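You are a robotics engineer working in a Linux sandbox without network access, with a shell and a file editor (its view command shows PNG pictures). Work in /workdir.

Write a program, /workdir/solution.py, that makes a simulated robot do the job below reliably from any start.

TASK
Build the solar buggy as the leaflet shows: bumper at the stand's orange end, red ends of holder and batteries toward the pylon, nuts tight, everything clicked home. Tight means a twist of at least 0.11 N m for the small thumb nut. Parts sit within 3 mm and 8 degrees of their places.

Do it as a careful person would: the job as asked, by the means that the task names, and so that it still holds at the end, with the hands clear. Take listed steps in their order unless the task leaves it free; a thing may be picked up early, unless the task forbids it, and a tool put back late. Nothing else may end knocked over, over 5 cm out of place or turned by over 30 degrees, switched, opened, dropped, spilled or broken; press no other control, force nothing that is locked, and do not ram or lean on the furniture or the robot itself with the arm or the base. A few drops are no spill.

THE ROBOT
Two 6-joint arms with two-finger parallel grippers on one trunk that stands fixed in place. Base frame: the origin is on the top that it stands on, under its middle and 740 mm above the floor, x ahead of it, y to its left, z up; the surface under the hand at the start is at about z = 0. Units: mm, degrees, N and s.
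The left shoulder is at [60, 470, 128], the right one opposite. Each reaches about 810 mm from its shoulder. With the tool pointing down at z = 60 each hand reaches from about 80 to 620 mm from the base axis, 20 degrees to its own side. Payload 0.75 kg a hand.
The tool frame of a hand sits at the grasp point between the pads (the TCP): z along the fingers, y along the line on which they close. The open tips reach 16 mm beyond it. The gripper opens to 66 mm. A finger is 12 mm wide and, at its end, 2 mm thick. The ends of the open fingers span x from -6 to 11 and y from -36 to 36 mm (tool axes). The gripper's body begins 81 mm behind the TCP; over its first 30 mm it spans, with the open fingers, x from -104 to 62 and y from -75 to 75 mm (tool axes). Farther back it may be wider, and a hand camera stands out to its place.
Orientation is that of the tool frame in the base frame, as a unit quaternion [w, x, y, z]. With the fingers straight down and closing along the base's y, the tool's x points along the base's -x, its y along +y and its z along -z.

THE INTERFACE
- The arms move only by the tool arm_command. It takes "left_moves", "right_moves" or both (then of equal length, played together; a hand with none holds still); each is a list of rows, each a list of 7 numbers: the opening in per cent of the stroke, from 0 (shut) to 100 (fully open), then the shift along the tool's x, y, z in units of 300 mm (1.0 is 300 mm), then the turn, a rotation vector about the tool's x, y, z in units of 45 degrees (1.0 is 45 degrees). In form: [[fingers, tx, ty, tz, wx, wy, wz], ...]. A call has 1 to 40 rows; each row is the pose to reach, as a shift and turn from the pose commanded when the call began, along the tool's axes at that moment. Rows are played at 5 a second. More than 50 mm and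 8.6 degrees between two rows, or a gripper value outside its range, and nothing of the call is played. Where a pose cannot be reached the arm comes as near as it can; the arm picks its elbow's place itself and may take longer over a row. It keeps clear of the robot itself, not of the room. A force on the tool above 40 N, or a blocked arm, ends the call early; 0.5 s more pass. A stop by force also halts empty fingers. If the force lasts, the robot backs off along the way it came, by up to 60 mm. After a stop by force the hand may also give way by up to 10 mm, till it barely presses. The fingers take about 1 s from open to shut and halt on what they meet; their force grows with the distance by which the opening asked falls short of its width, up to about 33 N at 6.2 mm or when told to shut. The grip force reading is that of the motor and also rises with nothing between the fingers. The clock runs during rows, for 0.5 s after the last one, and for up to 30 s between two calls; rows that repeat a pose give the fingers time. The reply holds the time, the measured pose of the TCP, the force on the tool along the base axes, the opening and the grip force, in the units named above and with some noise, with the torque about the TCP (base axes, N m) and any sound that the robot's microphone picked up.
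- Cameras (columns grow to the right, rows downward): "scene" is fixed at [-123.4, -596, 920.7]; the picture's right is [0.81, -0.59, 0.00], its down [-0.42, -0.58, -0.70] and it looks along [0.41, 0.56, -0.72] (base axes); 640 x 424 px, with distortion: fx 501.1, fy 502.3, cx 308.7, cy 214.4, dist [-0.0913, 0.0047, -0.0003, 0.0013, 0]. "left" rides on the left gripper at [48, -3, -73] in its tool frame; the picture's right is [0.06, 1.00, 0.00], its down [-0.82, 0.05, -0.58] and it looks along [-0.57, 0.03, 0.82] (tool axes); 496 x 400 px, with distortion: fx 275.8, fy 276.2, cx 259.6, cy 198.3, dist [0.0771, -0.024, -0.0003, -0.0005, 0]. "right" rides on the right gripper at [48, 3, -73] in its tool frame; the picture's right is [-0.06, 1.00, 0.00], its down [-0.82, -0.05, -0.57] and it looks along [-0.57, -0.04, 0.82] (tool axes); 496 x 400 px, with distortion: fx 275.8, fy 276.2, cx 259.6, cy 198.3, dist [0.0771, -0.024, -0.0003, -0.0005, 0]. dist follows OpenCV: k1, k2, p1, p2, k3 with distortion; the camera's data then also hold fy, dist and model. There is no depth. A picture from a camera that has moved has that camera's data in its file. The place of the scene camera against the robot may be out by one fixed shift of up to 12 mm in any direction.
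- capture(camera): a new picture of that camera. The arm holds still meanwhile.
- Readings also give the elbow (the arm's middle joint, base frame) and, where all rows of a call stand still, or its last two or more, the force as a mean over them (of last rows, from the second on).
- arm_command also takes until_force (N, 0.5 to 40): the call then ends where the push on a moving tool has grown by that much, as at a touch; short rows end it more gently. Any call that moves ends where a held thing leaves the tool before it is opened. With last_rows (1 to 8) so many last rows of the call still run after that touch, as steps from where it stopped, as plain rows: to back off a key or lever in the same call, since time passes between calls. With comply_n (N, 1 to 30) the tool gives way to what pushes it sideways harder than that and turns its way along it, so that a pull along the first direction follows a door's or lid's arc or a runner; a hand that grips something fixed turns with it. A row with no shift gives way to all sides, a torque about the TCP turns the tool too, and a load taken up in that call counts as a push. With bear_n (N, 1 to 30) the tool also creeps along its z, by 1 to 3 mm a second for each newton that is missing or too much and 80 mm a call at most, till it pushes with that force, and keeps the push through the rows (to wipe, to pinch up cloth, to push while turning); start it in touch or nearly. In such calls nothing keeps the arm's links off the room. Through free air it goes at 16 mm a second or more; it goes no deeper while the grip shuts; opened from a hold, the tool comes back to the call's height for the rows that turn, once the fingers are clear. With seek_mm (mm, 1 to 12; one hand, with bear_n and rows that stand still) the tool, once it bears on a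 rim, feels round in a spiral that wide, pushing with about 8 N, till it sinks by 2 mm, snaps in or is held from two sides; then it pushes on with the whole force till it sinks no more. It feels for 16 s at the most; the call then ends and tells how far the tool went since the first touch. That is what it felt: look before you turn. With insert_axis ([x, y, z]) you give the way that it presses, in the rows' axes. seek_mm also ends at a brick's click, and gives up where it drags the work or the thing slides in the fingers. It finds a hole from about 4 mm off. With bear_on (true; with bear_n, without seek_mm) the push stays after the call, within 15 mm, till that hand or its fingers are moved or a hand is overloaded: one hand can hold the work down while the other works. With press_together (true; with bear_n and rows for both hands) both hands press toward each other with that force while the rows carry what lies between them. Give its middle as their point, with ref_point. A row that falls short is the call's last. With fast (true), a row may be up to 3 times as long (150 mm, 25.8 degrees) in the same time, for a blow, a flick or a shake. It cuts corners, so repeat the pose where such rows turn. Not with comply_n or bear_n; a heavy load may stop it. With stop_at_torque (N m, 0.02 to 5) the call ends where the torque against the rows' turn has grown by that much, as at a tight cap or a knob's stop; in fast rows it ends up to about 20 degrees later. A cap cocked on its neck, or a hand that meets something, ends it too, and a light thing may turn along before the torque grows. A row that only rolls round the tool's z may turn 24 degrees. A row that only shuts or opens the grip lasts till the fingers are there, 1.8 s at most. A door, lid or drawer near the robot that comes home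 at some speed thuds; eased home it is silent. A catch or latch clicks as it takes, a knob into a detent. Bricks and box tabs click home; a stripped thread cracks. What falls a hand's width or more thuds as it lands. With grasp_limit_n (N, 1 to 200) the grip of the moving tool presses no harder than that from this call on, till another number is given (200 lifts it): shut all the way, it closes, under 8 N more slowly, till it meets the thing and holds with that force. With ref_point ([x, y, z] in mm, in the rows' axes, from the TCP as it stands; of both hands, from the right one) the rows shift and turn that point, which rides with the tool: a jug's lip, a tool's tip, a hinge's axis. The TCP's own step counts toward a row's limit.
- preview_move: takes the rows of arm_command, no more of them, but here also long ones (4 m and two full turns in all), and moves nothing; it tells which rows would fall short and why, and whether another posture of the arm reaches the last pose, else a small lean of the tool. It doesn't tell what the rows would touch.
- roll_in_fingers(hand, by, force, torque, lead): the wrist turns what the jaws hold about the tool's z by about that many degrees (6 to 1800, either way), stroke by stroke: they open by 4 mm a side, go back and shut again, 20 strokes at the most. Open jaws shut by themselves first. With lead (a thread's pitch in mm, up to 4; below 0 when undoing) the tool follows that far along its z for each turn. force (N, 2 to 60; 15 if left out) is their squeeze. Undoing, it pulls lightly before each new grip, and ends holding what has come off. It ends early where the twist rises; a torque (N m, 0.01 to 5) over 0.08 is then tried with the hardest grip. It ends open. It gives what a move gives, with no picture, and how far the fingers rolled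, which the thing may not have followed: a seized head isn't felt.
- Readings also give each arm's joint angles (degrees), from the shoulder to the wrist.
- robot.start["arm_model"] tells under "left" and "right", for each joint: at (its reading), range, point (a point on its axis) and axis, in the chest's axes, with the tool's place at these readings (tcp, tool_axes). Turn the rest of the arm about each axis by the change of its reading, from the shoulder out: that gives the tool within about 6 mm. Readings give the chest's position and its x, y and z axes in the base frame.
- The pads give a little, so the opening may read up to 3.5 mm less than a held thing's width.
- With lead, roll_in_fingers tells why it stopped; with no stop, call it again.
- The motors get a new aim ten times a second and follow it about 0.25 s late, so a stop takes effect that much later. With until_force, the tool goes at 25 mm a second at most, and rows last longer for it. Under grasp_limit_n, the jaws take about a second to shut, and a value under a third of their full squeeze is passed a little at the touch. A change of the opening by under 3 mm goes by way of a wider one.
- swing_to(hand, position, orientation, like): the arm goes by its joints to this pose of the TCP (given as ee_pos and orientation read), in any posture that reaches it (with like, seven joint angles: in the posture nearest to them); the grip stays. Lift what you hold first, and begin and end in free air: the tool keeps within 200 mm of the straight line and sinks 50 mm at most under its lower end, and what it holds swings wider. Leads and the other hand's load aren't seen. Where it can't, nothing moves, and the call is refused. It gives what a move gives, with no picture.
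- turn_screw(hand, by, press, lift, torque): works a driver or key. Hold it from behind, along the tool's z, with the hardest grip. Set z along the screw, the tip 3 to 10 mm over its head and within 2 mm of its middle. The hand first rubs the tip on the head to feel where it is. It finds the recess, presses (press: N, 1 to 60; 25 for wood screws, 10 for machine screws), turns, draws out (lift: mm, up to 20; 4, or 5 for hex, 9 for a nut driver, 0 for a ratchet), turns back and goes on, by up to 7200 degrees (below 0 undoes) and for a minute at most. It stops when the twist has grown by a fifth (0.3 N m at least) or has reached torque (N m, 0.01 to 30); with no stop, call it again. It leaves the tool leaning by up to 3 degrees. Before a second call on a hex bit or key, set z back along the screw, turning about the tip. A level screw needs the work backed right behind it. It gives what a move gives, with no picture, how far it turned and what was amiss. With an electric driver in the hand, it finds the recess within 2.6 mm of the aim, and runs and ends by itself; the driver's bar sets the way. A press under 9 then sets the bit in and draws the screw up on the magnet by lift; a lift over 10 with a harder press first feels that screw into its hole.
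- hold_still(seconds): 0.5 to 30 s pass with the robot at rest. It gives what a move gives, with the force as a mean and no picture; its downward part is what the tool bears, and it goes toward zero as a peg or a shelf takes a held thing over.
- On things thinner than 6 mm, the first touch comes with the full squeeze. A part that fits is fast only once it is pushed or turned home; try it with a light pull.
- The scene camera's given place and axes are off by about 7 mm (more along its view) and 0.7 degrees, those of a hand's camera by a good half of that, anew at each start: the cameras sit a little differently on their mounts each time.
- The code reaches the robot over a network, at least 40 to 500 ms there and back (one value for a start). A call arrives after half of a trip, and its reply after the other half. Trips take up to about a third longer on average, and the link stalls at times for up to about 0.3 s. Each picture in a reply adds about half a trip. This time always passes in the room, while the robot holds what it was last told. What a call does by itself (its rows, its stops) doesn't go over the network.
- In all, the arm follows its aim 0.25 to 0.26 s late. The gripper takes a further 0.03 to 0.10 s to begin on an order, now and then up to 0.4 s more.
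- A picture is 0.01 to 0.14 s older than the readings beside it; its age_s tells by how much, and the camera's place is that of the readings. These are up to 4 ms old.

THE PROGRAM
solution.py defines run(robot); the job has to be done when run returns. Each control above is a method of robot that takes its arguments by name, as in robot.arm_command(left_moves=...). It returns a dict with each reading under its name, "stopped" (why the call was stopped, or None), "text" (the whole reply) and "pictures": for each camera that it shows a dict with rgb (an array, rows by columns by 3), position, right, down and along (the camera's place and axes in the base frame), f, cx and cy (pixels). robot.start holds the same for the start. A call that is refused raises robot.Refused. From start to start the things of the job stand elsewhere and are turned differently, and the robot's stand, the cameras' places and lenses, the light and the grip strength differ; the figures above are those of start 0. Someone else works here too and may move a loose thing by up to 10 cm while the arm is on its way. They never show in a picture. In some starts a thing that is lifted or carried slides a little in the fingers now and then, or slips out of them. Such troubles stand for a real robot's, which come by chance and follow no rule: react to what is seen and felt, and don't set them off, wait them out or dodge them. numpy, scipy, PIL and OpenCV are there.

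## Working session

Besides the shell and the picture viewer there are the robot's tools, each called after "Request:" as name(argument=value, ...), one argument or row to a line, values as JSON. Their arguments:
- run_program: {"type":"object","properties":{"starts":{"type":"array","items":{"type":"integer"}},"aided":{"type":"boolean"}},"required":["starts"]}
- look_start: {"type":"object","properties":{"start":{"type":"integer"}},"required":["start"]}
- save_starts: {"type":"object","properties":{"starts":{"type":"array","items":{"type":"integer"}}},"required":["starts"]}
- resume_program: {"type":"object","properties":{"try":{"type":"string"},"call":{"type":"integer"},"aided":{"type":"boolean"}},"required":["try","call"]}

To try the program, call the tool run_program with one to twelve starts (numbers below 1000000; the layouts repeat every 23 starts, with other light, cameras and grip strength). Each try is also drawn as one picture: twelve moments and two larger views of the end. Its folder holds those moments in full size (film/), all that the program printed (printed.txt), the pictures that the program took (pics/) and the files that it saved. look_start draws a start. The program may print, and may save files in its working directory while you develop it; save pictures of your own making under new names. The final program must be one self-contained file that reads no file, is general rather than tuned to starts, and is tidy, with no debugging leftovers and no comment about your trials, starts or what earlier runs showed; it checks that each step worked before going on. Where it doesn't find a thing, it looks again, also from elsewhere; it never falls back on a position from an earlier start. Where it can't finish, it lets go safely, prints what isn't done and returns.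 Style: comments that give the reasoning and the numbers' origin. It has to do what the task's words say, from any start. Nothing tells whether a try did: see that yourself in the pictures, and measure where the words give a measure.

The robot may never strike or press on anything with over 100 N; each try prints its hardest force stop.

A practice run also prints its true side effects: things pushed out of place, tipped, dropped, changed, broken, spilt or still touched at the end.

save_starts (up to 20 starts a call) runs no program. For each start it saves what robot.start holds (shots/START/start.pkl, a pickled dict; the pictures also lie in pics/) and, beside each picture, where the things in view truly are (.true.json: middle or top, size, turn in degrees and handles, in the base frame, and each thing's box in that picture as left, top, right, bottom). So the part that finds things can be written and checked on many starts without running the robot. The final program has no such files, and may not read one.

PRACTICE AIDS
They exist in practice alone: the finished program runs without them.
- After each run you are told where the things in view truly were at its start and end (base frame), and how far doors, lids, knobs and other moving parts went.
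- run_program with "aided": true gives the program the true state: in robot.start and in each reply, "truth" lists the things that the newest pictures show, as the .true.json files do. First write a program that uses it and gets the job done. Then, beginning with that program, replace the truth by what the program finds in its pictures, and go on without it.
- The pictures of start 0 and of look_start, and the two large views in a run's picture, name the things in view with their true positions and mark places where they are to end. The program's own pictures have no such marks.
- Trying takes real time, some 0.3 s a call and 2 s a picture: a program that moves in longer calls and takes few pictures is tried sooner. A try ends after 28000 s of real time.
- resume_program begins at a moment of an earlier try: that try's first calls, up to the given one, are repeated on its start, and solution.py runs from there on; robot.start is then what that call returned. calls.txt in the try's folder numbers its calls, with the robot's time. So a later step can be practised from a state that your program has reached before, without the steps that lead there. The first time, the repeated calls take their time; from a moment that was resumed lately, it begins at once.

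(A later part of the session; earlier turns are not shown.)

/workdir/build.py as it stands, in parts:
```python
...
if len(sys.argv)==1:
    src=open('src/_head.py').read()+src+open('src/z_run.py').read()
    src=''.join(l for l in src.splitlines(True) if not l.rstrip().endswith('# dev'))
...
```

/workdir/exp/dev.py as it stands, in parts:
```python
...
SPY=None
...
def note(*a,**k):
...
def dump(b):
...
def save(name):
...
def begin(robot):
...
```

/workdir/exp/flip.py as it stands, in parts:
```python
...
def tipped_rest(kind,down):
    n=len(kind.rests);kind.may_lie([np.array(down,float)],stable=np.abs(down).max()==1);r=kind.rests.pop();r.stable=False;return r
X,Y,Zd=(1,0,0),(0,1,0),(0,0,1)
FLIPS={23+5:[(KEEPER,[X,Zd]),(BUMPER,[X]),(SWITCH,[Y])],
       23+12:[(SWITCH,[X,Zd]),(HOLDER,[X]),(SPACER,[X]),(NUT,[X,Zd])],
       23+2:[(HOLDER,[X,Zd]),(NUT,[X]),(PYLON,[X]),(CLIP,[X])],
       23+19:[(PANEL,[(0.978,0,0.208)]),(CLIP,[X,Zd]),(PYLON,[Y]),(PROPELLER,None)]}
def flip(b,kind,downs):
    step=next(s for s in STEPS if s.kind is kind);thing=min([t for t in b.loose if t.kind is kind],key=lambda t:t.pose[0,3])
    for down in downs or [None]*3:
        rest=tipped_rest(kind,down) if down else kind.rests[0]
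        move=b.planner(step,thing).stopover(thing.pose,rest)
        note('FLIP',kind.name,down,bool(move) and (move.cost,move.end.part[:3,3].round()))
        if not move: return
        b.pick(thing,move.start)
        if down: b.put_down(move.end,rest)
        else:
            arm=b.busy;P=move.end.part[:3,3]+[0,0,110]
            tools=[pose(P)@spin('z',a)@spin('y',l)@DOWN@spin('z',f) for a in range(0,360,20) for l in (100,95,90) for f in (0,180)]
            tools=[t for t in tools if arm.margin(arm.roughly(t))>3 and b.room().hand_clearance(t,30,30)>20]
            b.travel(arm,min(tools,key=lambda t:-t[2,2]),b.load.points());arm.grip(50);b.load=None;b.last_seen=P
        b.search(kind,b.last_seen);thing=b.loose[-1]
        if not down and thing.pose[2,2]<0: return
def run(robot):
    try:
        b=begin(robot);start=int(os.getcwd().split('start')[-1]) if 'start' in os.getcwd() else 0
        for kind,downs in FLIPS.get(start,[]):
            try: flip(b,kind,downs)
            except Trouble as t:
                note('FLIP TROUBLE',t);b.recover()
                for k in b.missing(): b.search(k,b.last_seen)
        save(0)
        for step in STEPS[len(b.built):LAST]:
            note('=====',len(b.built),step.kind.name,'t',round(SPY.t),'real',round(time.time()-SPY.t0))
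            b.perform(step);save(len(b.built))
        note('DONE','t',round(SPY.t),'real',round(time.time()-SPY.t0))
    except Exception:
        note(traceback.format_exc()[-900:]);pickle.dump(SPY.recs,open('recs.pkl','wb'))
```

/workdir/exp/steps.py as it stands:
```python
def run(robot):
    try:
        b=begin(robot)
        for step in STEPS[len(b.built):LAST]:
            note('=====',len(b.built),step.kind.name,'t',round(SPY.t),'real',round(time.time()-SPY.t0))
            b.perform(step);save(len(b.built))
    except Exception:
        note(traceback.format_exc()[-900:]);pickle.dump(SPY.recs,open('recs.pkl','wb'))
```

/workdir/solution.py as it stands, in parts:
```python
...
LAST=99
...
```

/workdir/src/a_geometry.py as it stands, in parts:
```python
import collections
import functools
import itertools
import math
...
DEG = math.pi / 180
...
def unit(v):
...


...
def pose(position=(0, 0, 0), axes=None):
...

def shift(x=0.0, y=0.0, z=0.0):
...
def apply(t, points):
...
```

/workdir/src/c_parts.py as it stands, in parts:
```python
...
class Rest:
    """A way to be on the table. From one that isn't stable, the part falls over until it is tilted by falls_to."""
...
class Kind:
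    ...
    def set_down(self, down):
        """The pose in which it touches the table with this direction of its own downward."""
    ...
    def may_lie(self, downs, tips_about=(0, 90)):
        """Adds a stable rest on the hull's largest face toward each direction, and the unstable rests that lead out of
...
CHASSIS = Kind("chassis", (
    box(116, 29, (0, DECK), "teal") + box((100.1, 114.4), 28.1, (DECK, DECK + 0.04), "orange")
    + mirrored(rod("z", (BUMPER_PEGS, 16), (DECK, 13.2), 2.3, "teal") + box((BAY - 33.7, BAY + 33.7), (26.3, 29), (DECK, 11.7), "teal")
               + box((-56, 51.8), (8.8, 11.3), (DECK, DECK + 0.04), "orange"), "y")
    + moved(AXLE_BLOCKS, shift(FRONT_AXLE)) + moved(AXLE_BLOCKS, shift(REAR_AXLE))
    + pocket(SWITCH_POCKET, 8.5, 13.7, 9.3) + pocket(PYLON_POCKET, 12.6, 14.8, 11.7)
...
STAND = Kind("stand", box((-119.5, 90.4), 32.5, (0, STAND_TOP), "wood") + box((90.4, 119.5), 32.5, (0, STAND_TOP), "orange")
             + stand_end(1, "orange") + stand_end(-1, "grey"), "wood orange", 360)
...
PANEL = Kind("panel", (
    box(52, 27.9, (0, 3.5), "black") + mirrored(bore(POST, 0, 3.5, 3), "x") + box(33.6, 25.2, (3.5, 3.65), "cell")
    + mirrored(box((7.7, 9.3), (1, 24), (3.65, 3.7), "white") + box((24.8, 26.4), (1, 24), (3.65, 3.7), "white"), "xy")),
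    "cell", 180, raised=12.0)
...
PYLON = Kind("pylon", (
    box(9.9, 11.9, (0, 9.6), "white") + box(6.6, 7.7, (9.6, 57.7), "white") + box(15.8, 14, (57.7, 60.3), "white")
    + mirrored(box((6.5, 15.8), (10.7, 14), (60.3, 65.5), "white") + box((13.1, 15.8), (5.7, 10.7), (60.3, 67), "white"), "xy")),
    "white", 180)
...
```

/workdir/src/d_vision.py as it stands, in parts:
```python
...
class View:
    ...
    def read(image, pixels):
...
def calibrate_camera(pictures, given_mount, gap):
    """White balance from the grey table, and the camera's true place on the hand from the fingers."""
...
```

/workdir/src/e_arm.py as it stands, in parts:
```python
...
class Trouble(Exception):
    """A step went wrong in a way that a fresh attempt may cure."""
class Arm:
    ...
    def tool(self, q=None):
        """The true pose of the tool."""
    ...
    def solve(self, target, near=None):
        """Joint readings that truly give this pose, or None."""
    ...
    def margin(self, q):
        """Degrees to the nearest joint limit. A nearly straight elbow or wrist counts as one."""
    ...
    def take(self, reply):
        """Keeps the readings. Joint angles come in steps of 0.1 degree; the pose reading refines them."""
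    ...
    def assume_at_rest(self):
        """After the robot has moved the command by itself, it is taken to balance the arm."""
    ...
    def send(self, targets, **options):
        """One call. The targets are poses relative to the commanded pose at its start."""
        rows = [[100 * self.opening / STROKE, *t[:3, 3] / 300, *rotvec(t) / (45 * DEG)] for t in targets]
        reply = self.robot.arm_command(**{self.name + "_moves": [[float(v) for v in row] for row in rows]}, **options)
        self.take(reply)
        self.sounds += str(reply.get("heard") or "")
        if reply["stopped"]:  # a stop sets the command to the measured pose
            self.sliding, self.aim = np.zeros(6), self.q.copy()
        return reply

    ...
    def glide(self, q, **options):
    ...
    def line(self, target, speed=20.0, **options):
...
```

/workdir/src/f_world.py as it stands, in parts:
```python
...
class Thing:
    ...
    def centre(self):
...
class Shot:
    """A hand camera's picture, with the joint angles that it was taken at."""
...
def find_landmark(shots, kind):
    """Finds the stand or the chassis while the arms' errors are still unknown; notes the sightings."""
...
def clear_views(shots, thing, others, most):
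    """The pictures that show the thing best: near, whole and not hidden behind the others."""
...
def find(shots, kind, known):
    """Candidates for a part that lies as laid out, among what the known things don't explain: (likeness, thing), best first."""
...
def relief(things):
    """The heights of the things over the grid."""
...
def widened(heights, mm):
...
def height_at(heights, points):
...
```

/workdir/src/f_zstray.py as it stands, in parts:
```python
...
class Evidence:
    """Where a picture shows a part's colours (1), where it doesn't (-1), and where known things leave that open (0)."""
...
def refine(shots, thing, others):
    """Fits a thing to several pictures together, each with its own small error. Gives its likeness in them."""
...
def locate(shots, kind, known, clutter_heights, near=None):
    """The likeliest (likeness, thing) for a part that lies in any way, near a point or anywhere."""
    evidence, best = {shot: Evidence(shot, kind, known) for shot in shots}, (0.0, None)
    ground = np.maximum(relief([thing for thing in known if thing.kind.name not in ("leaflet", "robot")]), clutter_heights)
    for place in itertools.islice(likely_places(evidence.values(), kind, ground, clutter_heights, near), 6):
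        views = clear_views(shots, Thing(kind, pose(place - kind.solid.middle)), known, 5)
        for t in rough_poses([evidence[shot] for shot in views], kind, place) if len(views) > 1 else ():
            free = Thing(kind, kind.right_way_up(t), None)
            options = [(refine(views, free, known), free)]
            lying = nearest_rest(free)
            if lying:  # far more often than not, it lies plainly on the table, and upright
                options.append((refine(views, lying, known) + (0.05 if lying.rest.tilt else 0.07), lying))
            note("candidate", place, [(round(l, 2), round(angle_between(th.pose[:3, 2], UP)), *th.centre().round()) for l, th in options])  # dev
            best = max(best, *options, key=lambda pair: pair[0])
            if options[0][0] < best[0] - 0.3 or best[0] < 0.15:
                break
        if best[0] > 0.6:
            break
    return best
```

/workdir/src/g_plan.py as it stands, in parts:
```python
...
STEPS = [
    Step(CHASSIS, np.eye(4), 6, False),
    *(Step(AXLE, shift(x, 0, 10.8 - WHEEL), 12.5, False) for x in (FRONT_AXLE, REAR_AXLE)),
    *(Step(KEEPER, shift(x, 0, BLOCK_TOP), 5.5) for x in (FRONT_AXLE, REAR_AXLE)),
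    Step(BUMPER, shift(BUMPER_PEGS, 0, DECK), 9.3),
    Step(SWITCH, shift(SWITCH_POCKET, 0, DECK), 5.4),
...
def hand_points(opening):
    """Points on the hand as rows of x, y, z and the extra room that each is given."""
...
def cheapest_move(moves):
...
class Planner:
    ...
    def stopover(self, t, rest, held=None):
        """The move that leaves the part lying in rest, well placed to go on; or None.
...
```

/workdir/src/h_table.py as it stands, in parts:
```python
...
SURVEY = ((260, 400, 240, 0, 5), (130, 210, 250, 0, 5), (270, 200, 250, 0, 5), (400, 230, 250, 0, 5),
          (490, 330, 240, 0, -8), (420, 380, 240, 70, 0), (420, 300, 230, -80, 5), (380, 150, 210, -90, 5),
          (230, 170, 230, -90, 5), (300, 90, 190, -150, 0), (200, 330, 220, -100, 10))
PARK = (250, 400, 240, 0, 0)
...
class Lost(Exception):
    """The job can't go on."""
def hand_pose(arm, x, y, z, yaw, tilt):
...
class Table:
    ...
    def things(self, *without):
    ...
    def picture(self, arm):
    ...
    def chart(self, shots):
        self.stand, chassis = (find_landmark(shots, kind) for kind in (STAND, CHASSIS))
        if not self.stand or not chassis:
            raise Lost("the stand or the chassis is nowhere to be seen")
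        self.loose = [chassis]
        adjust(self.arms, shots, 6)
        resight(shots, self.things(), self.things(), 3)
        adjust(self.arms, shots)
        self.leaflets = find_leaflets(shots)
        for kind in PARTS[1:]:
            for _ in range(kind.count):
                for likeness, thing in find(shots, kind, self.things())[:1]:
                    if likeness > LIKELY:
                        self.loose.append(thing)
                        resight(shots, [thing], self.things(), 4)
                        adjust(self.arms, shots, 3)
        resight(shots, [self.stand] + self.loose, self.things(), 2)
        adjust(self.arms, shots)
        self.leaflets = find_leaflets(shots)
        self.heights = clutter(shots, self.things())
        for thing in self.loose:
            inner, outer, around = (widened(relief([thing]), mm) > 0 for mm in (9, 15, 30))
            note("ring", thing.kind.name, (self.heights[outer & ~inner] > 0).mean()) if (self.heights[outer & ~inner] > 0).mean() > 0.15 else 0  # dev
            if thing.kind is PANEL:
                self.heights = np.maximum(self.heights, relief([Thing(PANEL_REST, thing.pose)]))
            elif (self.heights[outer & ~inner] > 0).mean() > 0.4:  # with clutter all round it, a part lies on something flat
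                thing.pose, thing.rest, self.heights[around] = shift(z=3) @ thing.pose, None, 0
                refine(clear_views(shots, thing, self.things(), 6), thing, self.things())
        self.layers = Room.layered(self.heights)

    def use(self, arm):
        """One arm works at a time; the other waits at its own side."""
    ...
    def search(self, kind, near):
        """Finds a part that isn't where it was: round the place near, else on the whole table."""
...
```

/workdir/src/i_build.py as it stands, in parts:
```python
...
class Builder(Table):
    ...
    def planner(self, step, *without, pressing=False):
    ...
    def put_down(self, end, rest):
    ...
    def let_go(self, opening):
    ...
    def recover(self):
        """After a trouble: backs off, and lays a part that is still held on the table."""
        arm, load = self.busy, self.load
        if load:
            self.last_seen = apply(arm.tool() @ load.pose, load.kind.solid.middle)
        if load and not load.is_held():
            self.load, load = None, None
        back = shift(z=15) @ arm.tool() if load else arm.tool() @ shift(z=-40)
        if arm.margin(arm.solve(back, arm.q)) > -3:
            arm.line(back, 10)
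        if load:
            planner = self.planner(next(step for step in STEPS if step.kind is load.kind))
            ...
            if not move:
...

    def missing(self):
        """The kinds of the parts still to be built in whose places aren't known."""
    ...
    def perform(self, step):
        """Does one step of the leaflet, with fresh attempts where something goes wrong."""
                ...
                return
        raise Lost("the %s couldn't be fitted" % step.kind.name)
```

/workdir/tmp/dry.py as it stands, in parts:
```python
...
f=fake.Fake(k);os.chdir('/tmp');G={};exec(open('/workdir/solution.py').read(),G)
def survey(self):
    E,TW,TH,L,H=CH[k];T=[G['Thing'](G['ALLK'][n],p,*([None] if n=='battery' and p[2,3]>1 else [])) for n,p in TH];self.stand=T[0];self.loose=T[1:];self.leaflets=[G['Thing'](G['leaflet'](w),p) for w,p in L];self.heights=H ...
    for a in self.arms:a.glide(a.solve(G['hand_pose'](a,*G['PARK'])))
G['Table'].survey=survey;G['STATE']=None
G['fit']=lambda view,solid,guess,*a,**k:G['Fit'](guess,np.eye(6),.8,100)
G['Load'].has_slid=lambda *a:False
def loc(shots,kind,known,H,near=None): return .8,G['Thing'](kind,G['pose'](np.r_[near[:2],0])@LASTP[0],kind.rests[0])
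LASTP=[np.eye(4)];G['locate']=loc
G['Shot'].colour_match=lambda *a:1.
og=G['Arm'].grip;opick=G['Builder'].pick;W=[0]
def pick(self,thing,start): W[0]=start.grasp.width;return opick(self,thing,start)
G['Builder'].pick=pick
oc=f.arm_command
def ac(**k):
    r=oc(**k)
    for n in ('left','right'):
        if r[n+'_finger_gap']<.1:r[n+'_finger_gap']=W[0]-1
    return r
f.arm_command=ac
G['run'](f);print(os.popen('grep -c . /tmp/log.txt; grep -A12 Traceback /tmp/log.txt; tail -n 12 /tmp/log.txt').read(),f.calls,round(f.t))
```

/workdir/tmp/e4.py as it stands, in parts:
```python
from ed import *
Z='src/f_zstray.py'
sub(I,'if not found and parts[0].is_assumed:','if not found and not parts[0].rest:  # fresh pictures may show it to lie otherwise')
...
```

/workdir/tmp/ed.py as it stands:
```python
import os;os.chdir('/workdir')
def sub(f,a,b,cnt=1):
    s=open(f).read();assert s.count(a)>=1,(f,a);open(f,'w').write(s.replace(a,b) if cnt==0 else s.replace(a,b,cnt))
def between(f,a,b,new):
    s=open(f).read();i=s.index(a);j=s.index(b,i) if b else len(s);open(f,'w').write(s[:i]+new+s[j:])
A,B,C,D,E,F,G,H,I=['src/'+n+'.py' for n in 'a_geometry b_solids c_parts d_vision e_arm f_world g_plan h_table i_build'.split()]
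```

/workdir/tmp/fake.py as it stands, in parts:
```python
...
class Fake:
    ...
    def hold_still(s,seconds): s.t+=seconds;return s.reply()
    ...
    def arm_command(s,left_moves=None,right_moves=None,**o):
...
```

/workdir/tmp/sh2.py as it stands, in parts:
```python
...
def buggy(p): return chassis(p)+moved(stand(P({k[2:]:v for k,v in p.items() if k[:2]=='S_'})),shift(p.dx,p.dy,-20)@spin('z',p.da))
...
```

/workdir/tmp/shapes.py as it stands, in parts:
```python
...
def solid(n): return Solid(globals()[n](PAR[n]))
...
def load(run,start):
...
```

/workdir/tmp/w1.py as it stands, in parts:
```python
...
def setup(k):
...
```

```bash
cd /workdir/tmp; export OMP_NUM_THREADS=1 OPENBLAS_NUM_THREADS=1; cat > e5.py <<'E'
from ed import *
Z='src/f_zstray.py'
sub(Z,'''    evidence, best = {shot: Evidence(shot, kind, known) for shot in shots}, (0.0, None)
''','''    evidence, best = {shot: Evidence(shot, kind, known) for shot in shots}, (0.0, None)
    for _, thing in find(shots, kind, known)[:1]:
        views = clear_views(shots, thing, known, 5)
        best = (refine(views, thing, known) + 0.07, thing) if len(views) > 1 else best
''')
sub(Z,'''        if best[0] > 0.6:
            break
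''','''        if best[0] > 0.6 and np.linalg.norm(best[1].centre() - place) < 1.5 * kind.solid.radius:
            break
''')
between(H,'''    def survey(self):''','''        self.loose = [chassis]''','''    def survey(self):
        """Looks at the whole table, calibrates cameras and arms on what it sees, and charts the parts."""
        for arm in self.arms:
            arm.take(self.robot.hold_still(seconds=0.5))
            arm.glide(arm.solve(hand_pose(arm, *PARK)))
        for offset in (0, 25, -25):  # each further round of looks is taken from elsewhere
            shots = []
            for arm in self.arms:
                taken = []
                for view in SURVEY:
                    arm.glide(arm.solve(shift(y=offset) @ hand_pose(arm, *view)))
                    taken.append((arm.q, self.picture(arm)))
                arm.glide(arm.solve(hand_pose(arm, *PARK)))
                arm.gains, arm.mount, _ = calibrate_camera([picture for _, picture in taken], arm.mount, arm.gap)
                shots += [Shot(arm, q, arm.gap, picture) for q, picture in taken]
            self.stand, chassis = (find_landmark(shots, kind) for kind in (STAND, CHASSIS))
            if self.stand and chassis:
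                return self.chart(shots, chassis)
        raise Lost("the stand or the chassis is nowhere to be seen")

    def chart(self, shots, chassis):
''')
sub(I,'''        arm, load = self.busy, self.load
        if load:
            self.last_seen''','''        arm, load = self.busy, self.load
        if not arm:
            return
        if load:
            self.last_seen''')
sub(I,'''        raise Lost("the %s couldn't be fitted" % step.kind.name)
''','''        raise Lost("the %s couldn't be fitted" % step.kind.name)

    def lower_and_let_go(self):
        """The last resort for a held part: straight down onto whatever is under it."""
        arm, ground = self.busy, widened(np.maximum(relief(self.things()), self.heights), 6)
        points = apply(arm.tool(), np.vstack([hand_points(round(arm.gap))[:, :3], self.load.points()]))
        arm.line(shift(z=min(0, 2 - (points[:, 2] - height_at(ground, points)).min())) @ arm.tool(), 8)
        self.let_go(self.load.grasp.width + 10)

    def withdraw(self):
        """Lays down what is still held, and takes the working hand back to its side."""
        for action in (self.recover, self.lower_and_let_go):
            with contextlib.suppress(Trouble, Lost):
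                if self.load:
                    action()
        with contextlib.suppress(Trouble):
            self.use(None)
''')
sub(A,'import collections\n','import collections\nimport contextlib\n')
sub(E,'''        reply = self.robot.arm_command(**{self.name + "_moves": [[float(v) for v in row] for row in rows]}, **options)
''','''        try:
            reply = self.robot.arm_command(**{self.name + "_moves": [[float(v) for v in row] for row in rows]}, **options)
        except self.robot.Refused as refusal:
            self.assume_at_rest()
            raise Trouble(str(refusal)) from refusal
''')
open('src/z_run.py','w').write('''

def run(robot):
    builder = Builder(robot)
    try:
        builder.survey()
        for step in STEPS:
            builder.perform(step)
        print("The buggy is built.")
    except (Lost, Trouble) as reason:
        print("Stopped, as %s. Not built in: %s." % (reason, ", ".join(step.kind.name for step in STEPS[len(builder.built):])))
    finally:
        builder.withdraw()
''')
open('src/_head.py','w').write('''"""Builds the solar buggy on its stand, in the leaflet's order.

1. Both hand cameras survey the table. Solid models of the parts are fitted to the pictures, and the same fits
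   calibrate the cameras' mounts and the arms' joint zeros.
2. For each step a planner picks an arm and a grasp that leave the fingers room at both ends. Where there is none,
   the part is first laid down anew, righted or dragged, or what is in the way is put aside.
3. The part is measured in the fingers and lined up on a picture that shows both it and the buggy. A step counts
   as done on the catch's click, on the depth reached, or on the nut's torque.
4. A part that has been moved or has slipped is looked for, in any pose, and the step is tried afresh.
"""
''')
open('exp/steps.py','w').write('''def run(robot):
    b=None
    try:
        b=begin(robot)
        if 'prepare' in globals(): prepare(b)
        for step in STEPS[len(b.built):LAST]:
            note('=====',len(b.built),step.kind.name,'t',round(SPY.t),'real',round(time.time()-SPY.t0))
            b.perform(step);save(len(b.built))
        import resource;note('DONE','t',round(SPY.t),'real',round(time.time()-SPY.t0),'MB',resource.getrusage(0).ru_maxrss//1024)
    except Exception:
        note(traceback.format_exc()[-900:]);pickle.dump(SPY.recs,open('recs.pkl','wb'))
    if b: b.withdraw()
''')
s=open('exp/flip.py').read();s=s[:s.index('def run(robot)')]
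s=s.replace('''    n=len(kind.rests);kind.may_lie([np.array(down,float)],stable=np.abs(down).max()==1);r=kind.rests.pop();r.stable=False;return r''','''    return [r for r in kind.rests if r.stable and -r.pose[2,:3]@down>0.95][0]''')
s=s.replace('''        rest=tipped_rest(kind,down) if down else kind.rests[0]
        move=b.planner(step,thing).stopover(thing.pose,rest)
''','''        rest=tipped_rest(kind,down) if down else kind.rests[0];P=b.planner(step,thing)
        if down: rest=Rest(rest.pose,0)
        move=P.stopover(thing.pose,rest) or down and cheapest_move([P.stopover(thing.pose,Rest(kind.set_down(unit(np.array(down)*np.cos(a*DEG)-thing.pose[2,:3]*np.sin(a*DEG))),0)) for a in (10,20,30)])
''').replace("b.put_down(move.end,rest)","b.put_down(move.end,move.goal)").replace("(PANEL,[(0.978,0,0.208)]),","").replace("(PYLON,[Y]),","(PYLON,[Y]),(PANEL,[(0,0,-1)]),")
s+='''def prepare(b):
    start=int(os.getcwd().split('start')[-1]) if 'start' in os.getcwd() else 0
    for kind,downs in FLIPS.get(start,[]):
        try: flip(b,kind,downs)
        except Trouble as t:
            note('FLIP TROUBLE',t);b.recover()
            for k in b.missing(): b.search(k,b.last_seen)
    save(0)
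'''+open('exp/steps.py').read()
open('exp/flip.py','w').write(s)
E
python3 e5.py; cat dry.py | head -60; grep -n "chart(" *.py | head
```

```text
# dry run of the dev solution on the kinematic stand-in, with fits that always agree
import sys,os,pickle
k=int(sys.argv[1]) if len(sys.argv)>1 else 0
from x6 import *
import fake
f=fake.Fake(k);os.chdir('/tmp');G={};exec(open('/workdir/solution.py').read(),G)
def survey(self):
    E,TW,TH,L,H=CH[k];T=[G['Thing'](G['ALLK'][n],p,*([None] if n=='battery' and p[2,3]>1 else [])) for n,p in TH];self.stand=T[0];self.loose=T[1:];self.leaflets=[G['Thing'](G['leaflet'](w),p) for w,p in L];self.heights=H;self.layers=G['Room'].layered(H)
    for a in self.arms:a.glide(a.solve(G['hand_pose'](a,*G['PARK'])))
G['Table'].survey=survey;G['STATE']=None
G['fit']=lambda view,solid,guess,*a,**k:G['Fit'](guess,np.eye(6),.8,100)
G['Load'].has_slid=lambda *a:False
def loc(shots,kind,known,H,near=None): return .8,G['Thing'](kind,G['pose'](np.r_[near[:2],0])@LASTP[0],kind.rests[0])
LASTP=[np.eye(4)];G['locate']=loc
G['Shot'].colour_match=lambda *a:1.
og=G['Arm'].grip;opick=G['Builder'].pick;W=[0]
def pick(self,thing,start): W[0]=start.grasp.width;return opick(self,thing,start)
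G['Builder'].pick=pick
oc=f.arm_command
def ac(**k):
    r=oc(**k)
    for n in ('left','right'):
        if r[n+'_finger_gap']<.1:r[n+'_finger_gap']=W[0]-1
    return r
f.arm_command=ac
G['run'](f);print(os.popen('grep -c . /tmp/log.txt; grep -A12 Traceback /tmp/log.txt; tail -n 12 /tmp/log.txt').read(),f.calls,round(f.t))
e5.py:31:                return self.chart(shots, chassis)
e5.py:34:    def chart(self, shots, chassis):
x3.py:6:    b.chart(shots);bad=''
```

```bash
cd /workdir/tmp; export OMP_NUM_THREADS=1 OPENBLAS_NUM_THREADS=1; sed -i 's/b.chart(shots);/b.stand,ch=(find_landmark(shots,kk) for kk in (STAND,CHASSIS));b.chart(shots,ch);/' x3.py; grep -q Refused fake.py || sed -i 's/^class Fake\(.*\):$/class Fake\1:\n    Refused=RuntimeError/' fake.py; cd ..; python3 build.py exp/steps.py 99; cd tmp; timeout 250 python3 dry.py 17 | cut -c1-200; python3 - <<'E'
from x6 import *
arms,shots=setup(0)
print([[round(min(a.margin(a.solve(shift(y=o)@hand_pose(a,*v))) for v in SURVEY),1) for o in (0,25,-25)] for a in arms])
E
cat x6.py
```

```text
466
618 carry [ 65.  59.  70.  70.  68.  93. 112.]
620 steady
620 base 0.80 100 [0. 0. 0.] [0. 0. 0.]
623 base 0.80 100 [0. 0. 0.] [0. 0. 0.]
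623 off [ 0.06 10.5  -0.01] [0. 0. 0.]
624 in [-0.07  0.47  0.  ] [0 0 0] 20 
625    ! snap 
625 pressed [-10.61  -6.04  -4.25] [0 0 0] 20 snap
627 opened [0. 0. 0.] 33.00
629 base 0.80 100 [0. 0. 0.] [0. 0. 0.]
629 DONE t 1218 real 57 MB 235
629 travel 1 -0.10
 479 1223
[[np.float64(19.0), np.float64(20.1), np.float64(17.5)], [np.float64(19.0), np.float64(17.5), np.float64(20.1)]]
from w1 import *
CH=pickle.load(open('chart.pkl','rb'))
def world(k):
    rb=Rb(k);arms=[Arm(rb,n) for n in ('left','right')];E,TW,TH,L,H=CH[k]
    for a,e in zip(arms,E):a.errors=e
    return arms,[Thing(KINDS[n],p,*([None] if n=='battery' and p[2,3]>1 else [])) for n,p in TH],[Thing(leaflet(w),p) for w,p in L],Room.layered(H)
def builder(k):
    b=Builder.__new__(Builder);b.arms,things,b.leaflets,b.layers=world(k);b.heights=CH[k][4];b.stand,b.loose=things[0],things[1:];b.buggy=b.busy=b.load=None;b.built=[]
    return b
def play(b,step):
    txt=''
    for _ in range(5):
        try: th,m=b.plan(step)
        except Lost: return txt+'NO',False
        b.loose.remove(th);txt+=('' if th.kind is step.kind else f'[{th.kind.name[:3]}]')+f'{m.start.arm.name[0]}{m.cost:.0f}'
        if m.goal=='seat': b.add(step,inverse(b.frame())@m.end.part);return txt,True
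        txt+='~' if m.goal=='drag' else '>' if m.goal.tilt<1 else f'/{m.goal.tilt:.0f}/'
        b.loose.append(Thing(th.kind,m.end.part,th.rest) if m.goal=='drag' else Thing(th.kind,m.end.part,m.goal) if m.goal.stable else Thing(th.kind,on_table(*m.end.part[:2,3],17),th.kind.rests[0]))
    return txt+'LOOP',False
def job(k):
    b=builder(k);txt='';t0=time.time()
    for step in STEPS:
        s,ok=play(b,step);txt+=f' {step.kind.name[:3]}:{s}'
        if not ok: b.loose.remove(max([t for t in b.loose if t.kind is step.kind],key=lambda t:t.pose[0,3]));b.add(step,step.seat)
    print(k,round(time.time()-t0),txt,flush=True)
if __name__=='__main__':
    multiprocessing.Pool(2).map(job,list(map(int,sys.argv[1:])) or range(20),1)
```

```bash
cd /workdir/tmp; export OMP_NUM_THREADS=1 OPENBLAS_NUM_THREADS=1; sed -i 's/except Lost: return/except (Lost,Trouble): return/' x6.py; timeout 570 python3 x6.py | python3 -c "
import sys,re
for l in sys.stdin:
    w=l.split();print(w[0],[x for x in w[2:] if re.search(r'NO|LOOP|\[|~|/|[lr](1[5-9]|[2-9]\d)$',x)])"
```

```text
1 ['bum:l25>r15']
0 ['axl:[spa]r11>r2', 'bum:l26>r15']
2 ['axl:[pyl]r11>l10', 'bum:l26>r15']
3 ['bum:l25>r15']
5 ['bum:l25>r15', 'cli:r16']
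4 ['axl:[pyl]r11>r2', 'bum:l25>r15', 'hol:l23~l17>r2']
7 ['kee:l8~l1', 'mot:r20', 'cli:r15']
6 ['bum:r15']
9 ['axl:[bat]l19>l4', 'bum:l26>r15']
8 ['bum:r23']
10 ['bum:l26>r15']
12 ['bum:l25>r15']
11 ['axl:[pyl]r11>r2', 'bum:l26>r15']
13 ['bum:l26>r15']
14 ['bum:l26>r15']
15 ['bum:l25>r15']
16 ['bum:l26>r15']
17 ['axl:[pyl]r11>r2', 'bum:l26>r15']
18 ['bum:l26>r15']
19 ['cli:r15']
```

```bash
cd /workdir; python3 build.py exp/flip.py 99
```

```text
(no output)
```

Request:
run_program(
  starts=[28,35,25,42,4,10,11,14],
)

```text
start 28: the program ran to its end; ended at 2351 s after 1108 calls; force stops 0; side effects: none; picture: runs/030_start28/film.png
truly, at the start (base frame, mm): buggy chassis middle [471.0, 47.0, 28.0], turned -85.0 degrees; wheel axle middle [235.0, 3.0, 22.0], turned 150.0 degrees; wheel axle middle [142.0, 148.0, 22.0], turned -158.0 degrees; panel spacer middle [267.0, -322.0, 18.0], turned 59.0 degrees; panel spacer middle [240.0, -230.0, 18.0], turned 174.0 degrees; roof panel middle [485.0, -138.0, 14.0], turned -90.0 degrees; buggy motor middle [389.0, -258.0, 8.0], turned 177.0 degrees; axle keeper middle [503.0, 423.0, 5.0], turned 35.0 degrees; axle keeper middle [291.0, 335.0, 5.0], turned -40.0 degrees; bumper middle [385.0, 276.0, 7.0], turned -105.0 degrees; twin cell holder middle [492.0, 230.0, 9.0], turned -103.0 degrees; solar battery middle [369.0, 212.0, 7.0], turned -152.0 degrees; solar battery middle [273.0, 246.0, 7.0], turned 74.0 degrees; switch block middle [349.0, -147.0, 9.0], turned 99.0 degrees; small thumb nut middle [378.0, -194.0, 7.0], turned -135.0 degrees; small thumb nut middle [280.0, -243.0, 7.0], turned -86.0 degrees
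truly, at the end (base frame, mm): buggy chassis middle [335.0, 40.0, 48.0], turned -90.0 degrees; wheel axle middle [335.0, -47.0, 31.0], turned -90.0 degrees; wheel axle middle [335.0, 136.0, 31.0], turned -90.0 degrees; panel spacer middle [335.0, 0.0, 42.0], turned 70.0 degrees; roof panel middle [335.0, 42.0, 62.0], turned -90.0 degrees; buggy motor middle [336.0, 113.0, 94.0], turned 180.0 degrees; axle keeper middle [335.0, -46.0, 43.0], turned 90.0 degrees; axle keeper middle [335.0, 136.0, 43.0], turned 90.0 degrees; twin cell holder middle [335.0, 42.0, 33.0], turned -91.0 degrees; solar battery middle [320.0, 42.0, 34.0], turned -90.0 degrees; small thumb nut middle [335.0, 0.0, 70.0], turned 69.0 degrees; small thumb nut middle [335.0, 84.0, 70.0], turned -174.0 degrees; motor pylon middle [335.0, 108.0, 59.0], turned -90.0 degrees; saddle clip middle [336.0, 108.0, 97.0], turned 90.0 degrees; pusher propeller middle [336.0, 132.0, 92.0], turned 0.0 degrees; blue scoop middle [344.0, 426.0, 26.0], turned -90.0 degrees
a pose is beyond the right arm's reach; trying again

start 35: the program ran to its end; ended at 3753 s after 1436 calls; force stops 0; side effects: none; picture: runs/030_start35/film.png
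truly, at the start (base frame, mm): buggy chassis middle [462.0, -9.0, 28.0], turned -89.0 degrees; wheel axle middle [183.0, 72.0, 22.0], turned 91.0 degrees; wheel axle middle [119.0, 181.0, 22.0], turned -108.0 degrees; panel spacer middle [362.0, -269.0, 18.0], turned -145.0 degrees; roof panel middle [480.0, -199.0, 14.0], turned -91.0 degrees; buggy motor middle [367.0, -319.0, 8.0], turned -174.0 degrees; axle keeper middle [325.0, 183.0, 5.0], turned -172.0 degrees; axle keeper middle [288.0, 293.0, 5.0], turned -154.0 degrees; bumper middle [352.0, 277.0, 7.0], turned -16.0 degrees; twin cell holder middle [472.0, 164.0, 9.0], turned 90.0 degrees; solar battery middle [630.0, 350.0, 7.0], turned 93.0 degrees; solar battery middle [136.0, 269.0, 7.0], turned 59.0 degrees; small thumb nut middle [247.0, -181.0, 7.0], turned -99.0 degrees; small thumb nut middle [403.0, -258.0, 7.0], turned -164.0 degrees; motor pylon middle [400.0, -177.0, 34.0], turned -167.0 degrees; saddle clip middle [481.0, -386.0, 10.0], turned -92.0 degrees
truly, at the end (base frame, mm): buggy chassis middle [335.0, -10.0, 48.0], turned -90.0 degrees; wheel axle middle [334.0, -96.0, 31.0], turned 90.0 degrees; wheel axle middle [336.0, 86.0, 31.0], turned 90.0 degrees; buggy motor middle [335.0, 62.0, 92.0], turned 180.0 degrees; axle keeper middle [335.0, -96.0, 43.0], turned -90.0 degrees; axle keeper middle [335.0, 86.0, 43.0], turned 90.0 degrees; bumper middle [335.0, -118.0, 31.0], turned -90.0 degrees; motor pylon middle [335.0, 58.0, 58.0], turned 90.0 degrees; saddle clip middle [335.0, 58.0, 94.0], turned -90.0 degrees; pusher propeller middle [227.0, 164.0, 7.0], turned 174.0 degrees; blue scoop middle [344.0, 376.0, 26.0], turned -90.0 degrees; ball bearing middle [270.0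, 410.0, 4.0], turned -90.0 degrees; blue scoop middle [344.0, 448.0, 26.0], turned -90.0 degrees; drive roller middle [270.0, 465.0, 6.0], turned -90.0 degrees; generator middle [270.0, 525.0, 18.0], turned -90.0 degrees; blue scoop middle [344.0, 520.0, 26.0], turned -90.0 degrees
stopped in row 10 (right hand): the held thing left the tool; the commanded pose is now the measured one; trying again
the switch isn't where it was; trying again
stopped in row 5 (right hand): the held thing left the tool; the commanded pose is now the measured one; trying again
stopped in row 5 (left hand): the held thing left the tool; the commanded pose is now the measured one; trying again
stopped in row 7 (left hand): the held thing left the tool; the commanded pose is now the measured one; trying again
stopped in row 22 (left hand): the held thing left the tool; the commanded pose is now the measured one; trying again
the propeller can't be gripped as it seems to lie; trying again
the propeller can't be gripped as it seems to lie; trying again
the propeller can't be gripped as it seems to lie; trying again
the propeller can't be gripped as it seems to lie; trying again
the propeller can't be gripped as it seems to lie; trying again
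the propeller can't be gripped as it seems to lie; trying again
the propeller can't be gripped as it seems to lie; trying again

start 25: the program ran to its end; ended at 3268 s after 1217 calls; force stops 0; side effects: none; picture: runs/030_start25/film.png
truly, at the start (base frame, mm): buggy chassis middle [397.0, 23.0, 28.0], turned -89.0 degrees; wheel axle middle [250.0, 204.0, 22.0], turned -55.0 degrees; wheel axle middle [84.0, 263.0, 22.0], turned 97.0 degrees; panel spacer middle [215.0, -131.0, 18.0], turned -77.0 degrees; panel spacer middle [390.0, -268.0, 18.0], turned 128.0 degrees; roof panel middle [442.0, -172.0, 14.0], turned -88.0 degrees; buggy motor middle [375.0, -184.0, 8.0], turned 177.0 degrees; axle keeper middle [86.0, 45.0, 5.0], turned -107.0 degrees; axle keeper middle [564.0, 254.0, 5.0], turned -41.0 degrees; bumper middle [367.0, 262.0, 7.0], turned -176.0 degrees; twin cell holder middle [440.0, 190.0, 9.0], turned -90.0 degrees; solar battery middle [491.0, 244.0, 7.0], turned 93.0 degrees; solar battery middle [210.0, 37.0, 7.0], turned 8.0 degrees; switch block middle [120.0, -90.0, 9.0], turned -74.0 degrees; small thumb nut middle [226.0, -181.0, 7.0], turned -36.0 degrees; small thumb nut middle [222.0, -254.0, 7.0], turned -157.0 degrees
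truly, at the end (base frame, mm): buggy chassis middle [285.0, -10.0, 48.0], turned -90.0 degrees; wheel axle middle [284.0, -97.0, 31.0], turned 90.0 degrees; wheel axle middle [285.0, 86.0, 31.0], turned -90.0 degrees; roof panel middle [284.0, -8.0, 62.0], turned 90.0 degrees; axle keeper middle [285.0, -96.0, 43.0], turned 90.0 degrees; axle keeper middle [285.0, 86.0, 43.0], turned 90.0 degrees; bumper middle [285.0, -118.0, 31.0], turned 90.0 degrees; twin cell holder middle [285.0, -8.0, 33.0], turned -90.0 degrees; solar battery middle [270.0, -8.0, 35.0], turned -89.0 degrees; small thumb nut middle [285.0, -50.0, 70.0], turned 136.0 degrees; motor pylon middle [285.0, 58.0, 58.0], turned -90.0 degrees; saddle clip middle [285.0, 58.0, 94.0], turned 90.0 degrees; pusher propeller middle [284.0, 81.0, 92.0], turned 178.0 degrees; blue scoop middle [294.0, 376.0, 26.0], turned -90.0 degrees; blue scoop middle [294.0, 448.0, 26.0], turned -90.0 degrees; ball bearing middle [220.0, 410.0, 4.0], turned -90.0 degrees
stopped in row 9 (left hand): the held thing left the tool; the commanded pose is now the measured one; trying again
there is no clear way for the left arm; trying again
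there is no clear way for the left arm; trying again
the motor isn't where it was; trying again
the motor isn't where it was; trying again
the buggy can't be made out; trying again
stopped in row 5 (left hand): the held thing left the tool; the commanded pose is now the measured one; trying again

start 42: the program ran to its end; ended at 3289 s after 1339 calls; force stops 0; side effects: none; picture: runs/030_start42/film.png
truly, at the start (base frame, mm): buggy chassis middle [455.0, 40.0, 28.0], turned -90.0 degrees; wheel axle middle [209.0, 14.0, 22.0], turned 171.0 degrees; wheel axle middle [260.0, 281.0, 22.0], turned 121.0 degrees; panel spacer middle [392.0, 89.0, 18.0], turned 138.0 degrees; panel spacer middle [311.0, -273.0, 18.0], turned 55.0 degrees; roof panel middle [483.0, -144.0, 14.0], turned -88.0 degrees; buggy motor middle [442.0, -239.0, 8.0], turned 153.0 degrees; axle keeper middle [391.0, 279.0, 5.0], turned 12.0 degrees; axle keeper middle [214.0, 115.0, 5.0], turned 76.0 degrees; bumper middle [267.0, 390.0, 7.0], turned 147.0 degrees; twin cell holder middle [482.0, 210.0, 9.0], turned -106.0 degrees; solar battery middle [409.0, 199.0, 7.0], turned -174.0 degrees; solar battery middle [519.0, 416.0, 7.0], turned 17.0 degrees; switch block middle [384.0, -195.0, 9.0], turned 57.0 degrees; small thumb nut middle [221.0, -91.0, 7.0], turned -60.0 degrees; small thumb nut middle [150.0, -270.0, 7.0], turned 125.0 degrees
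truly, at the end (base frame, mm): buggy chassis middle [335.0, 40.0, 48.0], turned -90.0 degrees; wheel axle middle [334.0, -45.0, 31.0], turned -90.0 degrees; wheel axle middle [335.0, 136.0, 31.0], turned 90.0 degrees; panel spacer middle [334.0, 84.0, 42.0], turned 136.0 degrees; panel spacer middle [335.0, 1.0, 42.0], turned -71.0 degrees; roof panel middle [335.0, 43.0, 62.0], turned 91.0 degrees; buggy motor middle [335.0, 113.0, 92.0], turned 179.0 degrees; axle keeper middle [335.0, -46.0, 43.0], turned -90.0 degrees; axle keeper middle [335.0, 136.0, 43.0], turned 90.0 degrees; bumper middle [335.0, -68.0, 31.0], turned 90.0 degrees; twin cell holder middle [335.0, 42.0, 33.0], turned -89.0 degrees; solar battery middle [320.0, 42.0, 34.0], turned -90.0 degrees; switch block middle [335.0, -21.0, 33.0], turned 90.0 degrees; small thumb nut middle [335.0, 0.0, 70.0], turned -91.0 degrees; small thumb nut middle [335.0, 84.0, 70.0], turned 52.0 degrees; motor pylon middle [335.0, 108.0, 58.0], turned -90.0 degrees
the propeller can't be gripped as it seems to lie; trying again
the propeller can't be gripped as it seems to lie; trying again
the propeller can't be gripped as it seems to lie; trying again
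the propeller can't be gripped as it seems to lie; trying again
the propeller can't be gripped as it seems to lie; trying again
the propeller can't be gripped as it seems to lie; trying again
the propeller can't be gripped as it seems to lie; trying again
the propeller can't be gripped as it seems to lie; trying again
the propeller can't be gripped as it seems to lie; trying again
the propeller can't be gripped as it seems to lie; trying again
the propeller can't be gripped as it seems to lie; trying again
the propeller can't be gripped as it seems to lie; trying again

start 4: the program ran to its end; ended at 2389 s after 1124 calls; force stops 0; side effects: none; picture: runs/030_start4/film.png
truly, at the start (base frame, mm): buggy chassis middle [470.0, -26.0, 28.0], turned -83.0 degrees; wheel axle middle [289.0, 147.0, 22.0], turned -93.0 degrees; wheel axle middle [193.0, 51.0, 22.0], turned 23.0 degrees; panel spacer middle [273.0, -239.0, 18.0], turned 61.0 degrees; panel spacer middle [214.0, -74.0, 18.0], turned 158.0 degrees; roof panel middle [466.0, -216.0, 14.0], turned -88.0 degrees; buggy motor middle [303.0, -348.0, 8.0], turned -145.0 degrees; axle keeper middle [561.0, 324.0, 5.0], turned -164.0 degrees; axle keeper middle [157.0, 161.0, 5.0], turned -101.0 degrees; bumper middle [333.0, 216.0, 7.0], turned -65.0 degrees; twin cell holder middle [665.0, 190.0, 9.0], turned -8.0 degrees; solar battery middle [384.0, 58.0, 7.0], turned 134.0 degrees; solar battery middle [497.0, 364.0, 7.0], turned -90.0 degrees; switch block middle [223.0, -131.0, 9.0], turned 13.0 degrees; small thumb nut middle [375.0, -201.0, 7.0], turned 142.0 degrees; small thumb nut middle [355.0, -340.0, 7.0], turned -100.0 degrees
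truly, at the end (base frame, mm): buggy chassis middle [335.0, -60.0, 48.0], turned -90.0 degrees; wheel axle middle [334.0, 36.0, 31.0], turned -90.0 degrees; wheel axle middle [336.0, -146.0, 31.0], turned 90.0 degrees; panel spacer middle [335.0, -16.0, 42.0], turned -74.0 degrees; roof panel middle [335.0, -58.0, 62.0], turned 90.0 degrees; buggy motor middle [303.0, -348.0, 8.0], turned -145.0 degrees; axle keeper middle [335.0, 36.0, 43.0], turned -90.0 degrees; axle keeper middle [335.0, -146.0, 43.0], turned -89.0 degrees; bumper middle [335.0, -168.0, 31.0], turned -90.0 degrees; twin cell holder middle [335.0, -58.0, 33.0], turned -90.0 degrees; solar battery middle [350.0, -58.0, 34.0], turned -90.0 degrees; small thumb nut middle [335.0, -100.0, 70.0], turned 127.0 degrees; small thumb nut middle [335.0, -16.0, 70.0], turned 59.0 degrees; motor pylon middle [146.0, -88.0, 34.0], turned -22.0 degrees; saddle clip middle [230.0, -336.0, 10.0], turned 8.0 degrees; pusher propeller middle [373.0, -469.0, 7.0], turned 94.0 degrees
the bumper isn't where it was; trying again
there is no clear way for the left arm; trying again
the pylon isn't where it was; trying again
the pylon isn't where it was; trying again
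the pylon isn't where it was; trying again
the pylon isn't where it was; trying again
the pylon isn't where it was; trying again
the pylon isn't where it was; trying again
the pylon isn't where it was; trying again
the pylon isn't where it was; trying again
the pylon isn't where it was; trying again
the pylon isn't where it was; trying again
the pylon isn't where it was; trying again
the pylon isn't where it was; trying again

start 10: the program ran to its end; ended at 2475 s after 1142 calls; force stops 0; side effects: none; picture: runs/030_start10/film.png
truly, at the start (base frame, mm): buggy chassis middle [383.0, 55.0, 28.0], turned -98.0 degrees; wheel axle middle [203.0, -21.0, 22.0], turned -145.0 degrees; wheel axle middle [138.0, 85.0, 22.0], turned 84.0 degrees; panel spacer middle [204.0, -110.0, 18.0], turned -27.0 degrees; panel spacer middle [521.0, -300.0, 18.0], turned -156.0 degrees; roof panel middle [441.0, -153.0, 14.0], turned -94.0 degrees; buggy motor middle [373.0, -225.0, 8.0], turned 150.0 degrees; axle keeper middle [246.0, 333.0, 5.0], turned 127.0 degrees; axle keeper middle [188.0, 182.0, 5.0], turned 152.0 degrees; bumper middle [267.0, 252.0, 7.0], turned 86.0 degrees; twin cell holder middle [393.0, 245.0, 9.0], turned -67.0 degrees; solar battery middle [467.0, 131.0, 7.0], turned 107.0 degrees; solar battery middle [323.0, 228.0, 7.0], turned 96.0 degrees; switch block middle [411.0, -386.0, 9.0], turned -125.0 degrees; small thumb nut middle [246.0, -151.0, 7.0], turned -166.0 degrees; small thumb nut middle [241.0, -250.0, 7.0], turned 51.0 degrees
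truly, at the end (base frame, mm): buggy chassis middle [285.0, 40.0, 48.0], turned -90.0 degrees; wheel axle middle [285.0, -47.0, 31.0], turned 90.0 degrees; wheel axle middle [285.0, 136.0, 31.0], turned 90.0 degrees; roof panel middle [286.0, 42.0, 62.0], turned -90.0 degrees; buggy motor middle [286.0, 111.0, 93.0], turned -179.0 degrees; axle keeper middle [285.0, 136.0, 43.0], turned 90.0 degrees; axle keeper middle [285.0, -46.0, 43.0], turned 90.0 degrees; twin cell holder middle [285.0, 42.0, 33.0], turned -90.0 degrees; solar battery middle [270.0, 42.0, 34.0], turned -90.0 degrees; small thumb nut middle [285.0, 0.0, 70.0], turned -16.0 degrees; small thumb nut middle [285.0, 84.0, 70.0], turned -148.0 degrees; motor pylon middle [285.0, 108.0, 59.0], turned 91.0 degrees; saddle clip middle [285.0, 108.0, 95.0], turned 90.0 degrees; pusher propeller middle [283.0, 129.0, 68.0], turned -97.0 degrees; blue scoop middle [294.0, 426.0, 26.0], turned -90.0 degrees; blue scoop middle [294.0, 498.0, 26.0], turned -90.0 degrees
stopped in row 9 (left hand): the held thing left the tool; the commanded pose is now the measured one; trying again
stopped in row 7 (left hand): the held thing left the tool; the commanded pose is now the measured one; trying again
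stopped in row 2 (left hand): the held thing left the tool; the commanded pose is now the measured one; trying again
stopped in row 9 (right hand): the held thing left the tool; the commanded pose is now the measured one; trying again
stopped in row 4 (left hand): the held thing left the tool; the commanded pose is now the measured one; trying again
stopped in row 5 (left hand): the held thing left the tool; the commanded pose is now the measured one; trying again
the propeller isn't where it was; trying again
the propeller can't be gripped as it seems to lie; trying again
the propeller can't be gripped as it seems to lie; trying again
the propeller can't be gripped as it seems to lie; trying again

start 11: the program ran to its end; ended at 2003 s after 814 calls; force stops 0; side effects: none; picture: runs/030_start11/film.png
truly, at the start (base frame, mm): buggy chassis middle [480.0, -6.0, 28.0], turned -86.0 degrees; wheel axle middle [197.0, -74.0, 22.0], turned 1.0 degrees; wheel axle middle [192.0, 288.0, 22.0], turned 68.0 degrees; panel spacer middle [259.0, 59.0, 18.0], turned -157.0 degrees; roof panel middle [472.0, -196.0, 14.0], turned -83.0 degrees; buggy motor middle [390.0, -308.0, 8.0], turned -174.0 degrees; axle keeper middle [104.0, -11.0, 5.0], turned 134.0 degrees; axle keeper middle [230.0, 165.0, 5.0], turned -88.0 degrees; bumper middle [307.0, 207.0, 7.0], turned -122.0 degrees; twin cell holder middle [456.0, 210.0, 9.0], turned -80.0 degrees; solar battery middle [528.0, 372.0, 7.0], turned 93.0 degrees; solar battery middle [298.0, 314.0, 7.0], turned 13.0 degrees; switch block middle [451.0, -288.0, 9.0], turned 3.0 degrees; small thumb nut middle [101.0, -91.0, 7.0], turned -165.0 degrees; small thumb nut middle [315.0, -229.0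, 7.0], turned -124.0 degrees; motor pylon middle [389.0, -120.0, 34.0], turned -136.0 degrees
truly, at the end (base frame, mm): buggy chassis middle [335.0, -10.0, 48.0], turned -90.0 degrees; wheel axle middle [336.0, -97.0, 31.0], turned 90.0 degrees; wheel axle middle [335.0, 85.0, 31.0], turned 90.0 degrees; panel spacer middle [336.0, -50.0, 42.0], turned -119.0 degrees; roof panel middle [336.0, -9.0, 62.0], turned -89.0 degrees; buggy motor middle [390.0, -308.0, 8.0], turned -174.0 degrees; axle keeper middle [335.0, -96.0, 43.0], turned -90.0 degrees; axle keeper middle [335.0, 86.0, 43.0], turned 90.0 degrees; bumper middle [335.0, -118.0, 31.0], turned -90.0 degrees; twin cell holder middle [335.0, -8.0, 33.0], turned -90.0 degrees; solar battery middle [320.0, -8.0, 34.0], turned -89.0 degrees; switch block middle [335.0, -71.0, 33.0], turned 90.0 degrees; small thumb nut middle [335.0, -50.0, 70.0], turned -92.0 degrees; small thumb nut middle [335.0, 34.0, 70.0], turned 148.0 degrees; motor pylon middle [255.0, -66.0, 13.0], turned -68.0 degrees; saddle clip middle [396.0, -19.0, 10.0], turned 131.0 degrees
the axle isn't where it was; trying again
the pylon isn't where it was; trying again

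start 14: the program ran to its end; ended at 1819 s after 835 calls; force stops 0; side effects: none; picture: runs/030_start14/film.png
truly, at the start (base frame, mm): buggy chassis middle [405.0, 40.0, 28.0], turned -90.0 degrees; wheel axle middle [138.0, -17.0, 22.0], turned 35.0 degrees; wheel axle middle [386.0, 227.0, 22.0], turned 151.0 degrees; panel spacer middle [192.0, 188.0, 18.0], turned -161.0 degrees; panel spacer middle [236.0, -205.0, 18.0], turned 136.0 degrees; roof panel middle [450.0, -155.0, 14.0], turned -86.0 degrees; buggy motor middle [239.0, -141.0, 8.0], turned -178.0 degrees; axle keeper middle [162.0, 129.0, 5.0], turned -177.0 degrees; axle keeper middle [279.0, 231.0, 5.0], turned 87.0 degrees; bumper middle [358.0, 337.0, 7.0], turned -150.0 degrees; twin cell holder middle [540.0, 317.0, 9.0], turned 121.0 degrees; solar battery middle [427.0, 376.0, 11.0], turned -175.0 degrees; solar battery middle [166.0, 306.0, 7.0], turned 71.0 degrees; switch block middle [82.0, -246.0, 9.0], turned 46.0 degrees; small thumb nut middle [217.0, -44.0, 7.0], turned -100.0 degrees; small thumb nut middle [224.0, -85.0, 7.0], turned -113.0 degrees
truly, at the end (base frame, mm): buggy chassis middle [285.0, 40.0, 48.0], turned -90.0 degrees; wheel axle middle [286.0, -47.0, 31.0], turned 90.0 degrees; wheel axle middle [285.0, 136.0, 31.0], turned -90.0 degrees; panel spacer middle [285.0, 0.0, 42.0], turned 1.0 degrees; roof panel middle [285.0, 42.0, 62.0], turned -90.0 degrees; buggy motor middle [286.0, 112.0, 93.0], turned 179.0 degrees; axle keeper middle [285.0, -46.0, 43.0], turned 90.0 degrees; axle keeper middle [285.0, 136.0, 43.0], turned 90.0 degrees; bumper middle [285.0, -68.0, 31.0], turned 90.0 degrees; twin cell holder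 middle [285.0, 42.0, 33.0], turned -90.0 degrees; solar battery middle [270.0, 41.0, 34.0], turned -90.0 degrees; switch block middle [285.0, -21.0, 33.0], turned 90.0 degrees; small thumb nut middle [285.0, 84.0, 70.0], turned -52.0 degrees; small thumb nut middle [285.0, 0.0, 70.0], turned 122.0 degrees; motor pylon middle [285.0, 108.0, 59.0], turned -90.0 degrees; saddle clip middle [286.0, 108.0, 96.0], turned 90.0 degrees
the buggy can't be made out; trying again
```

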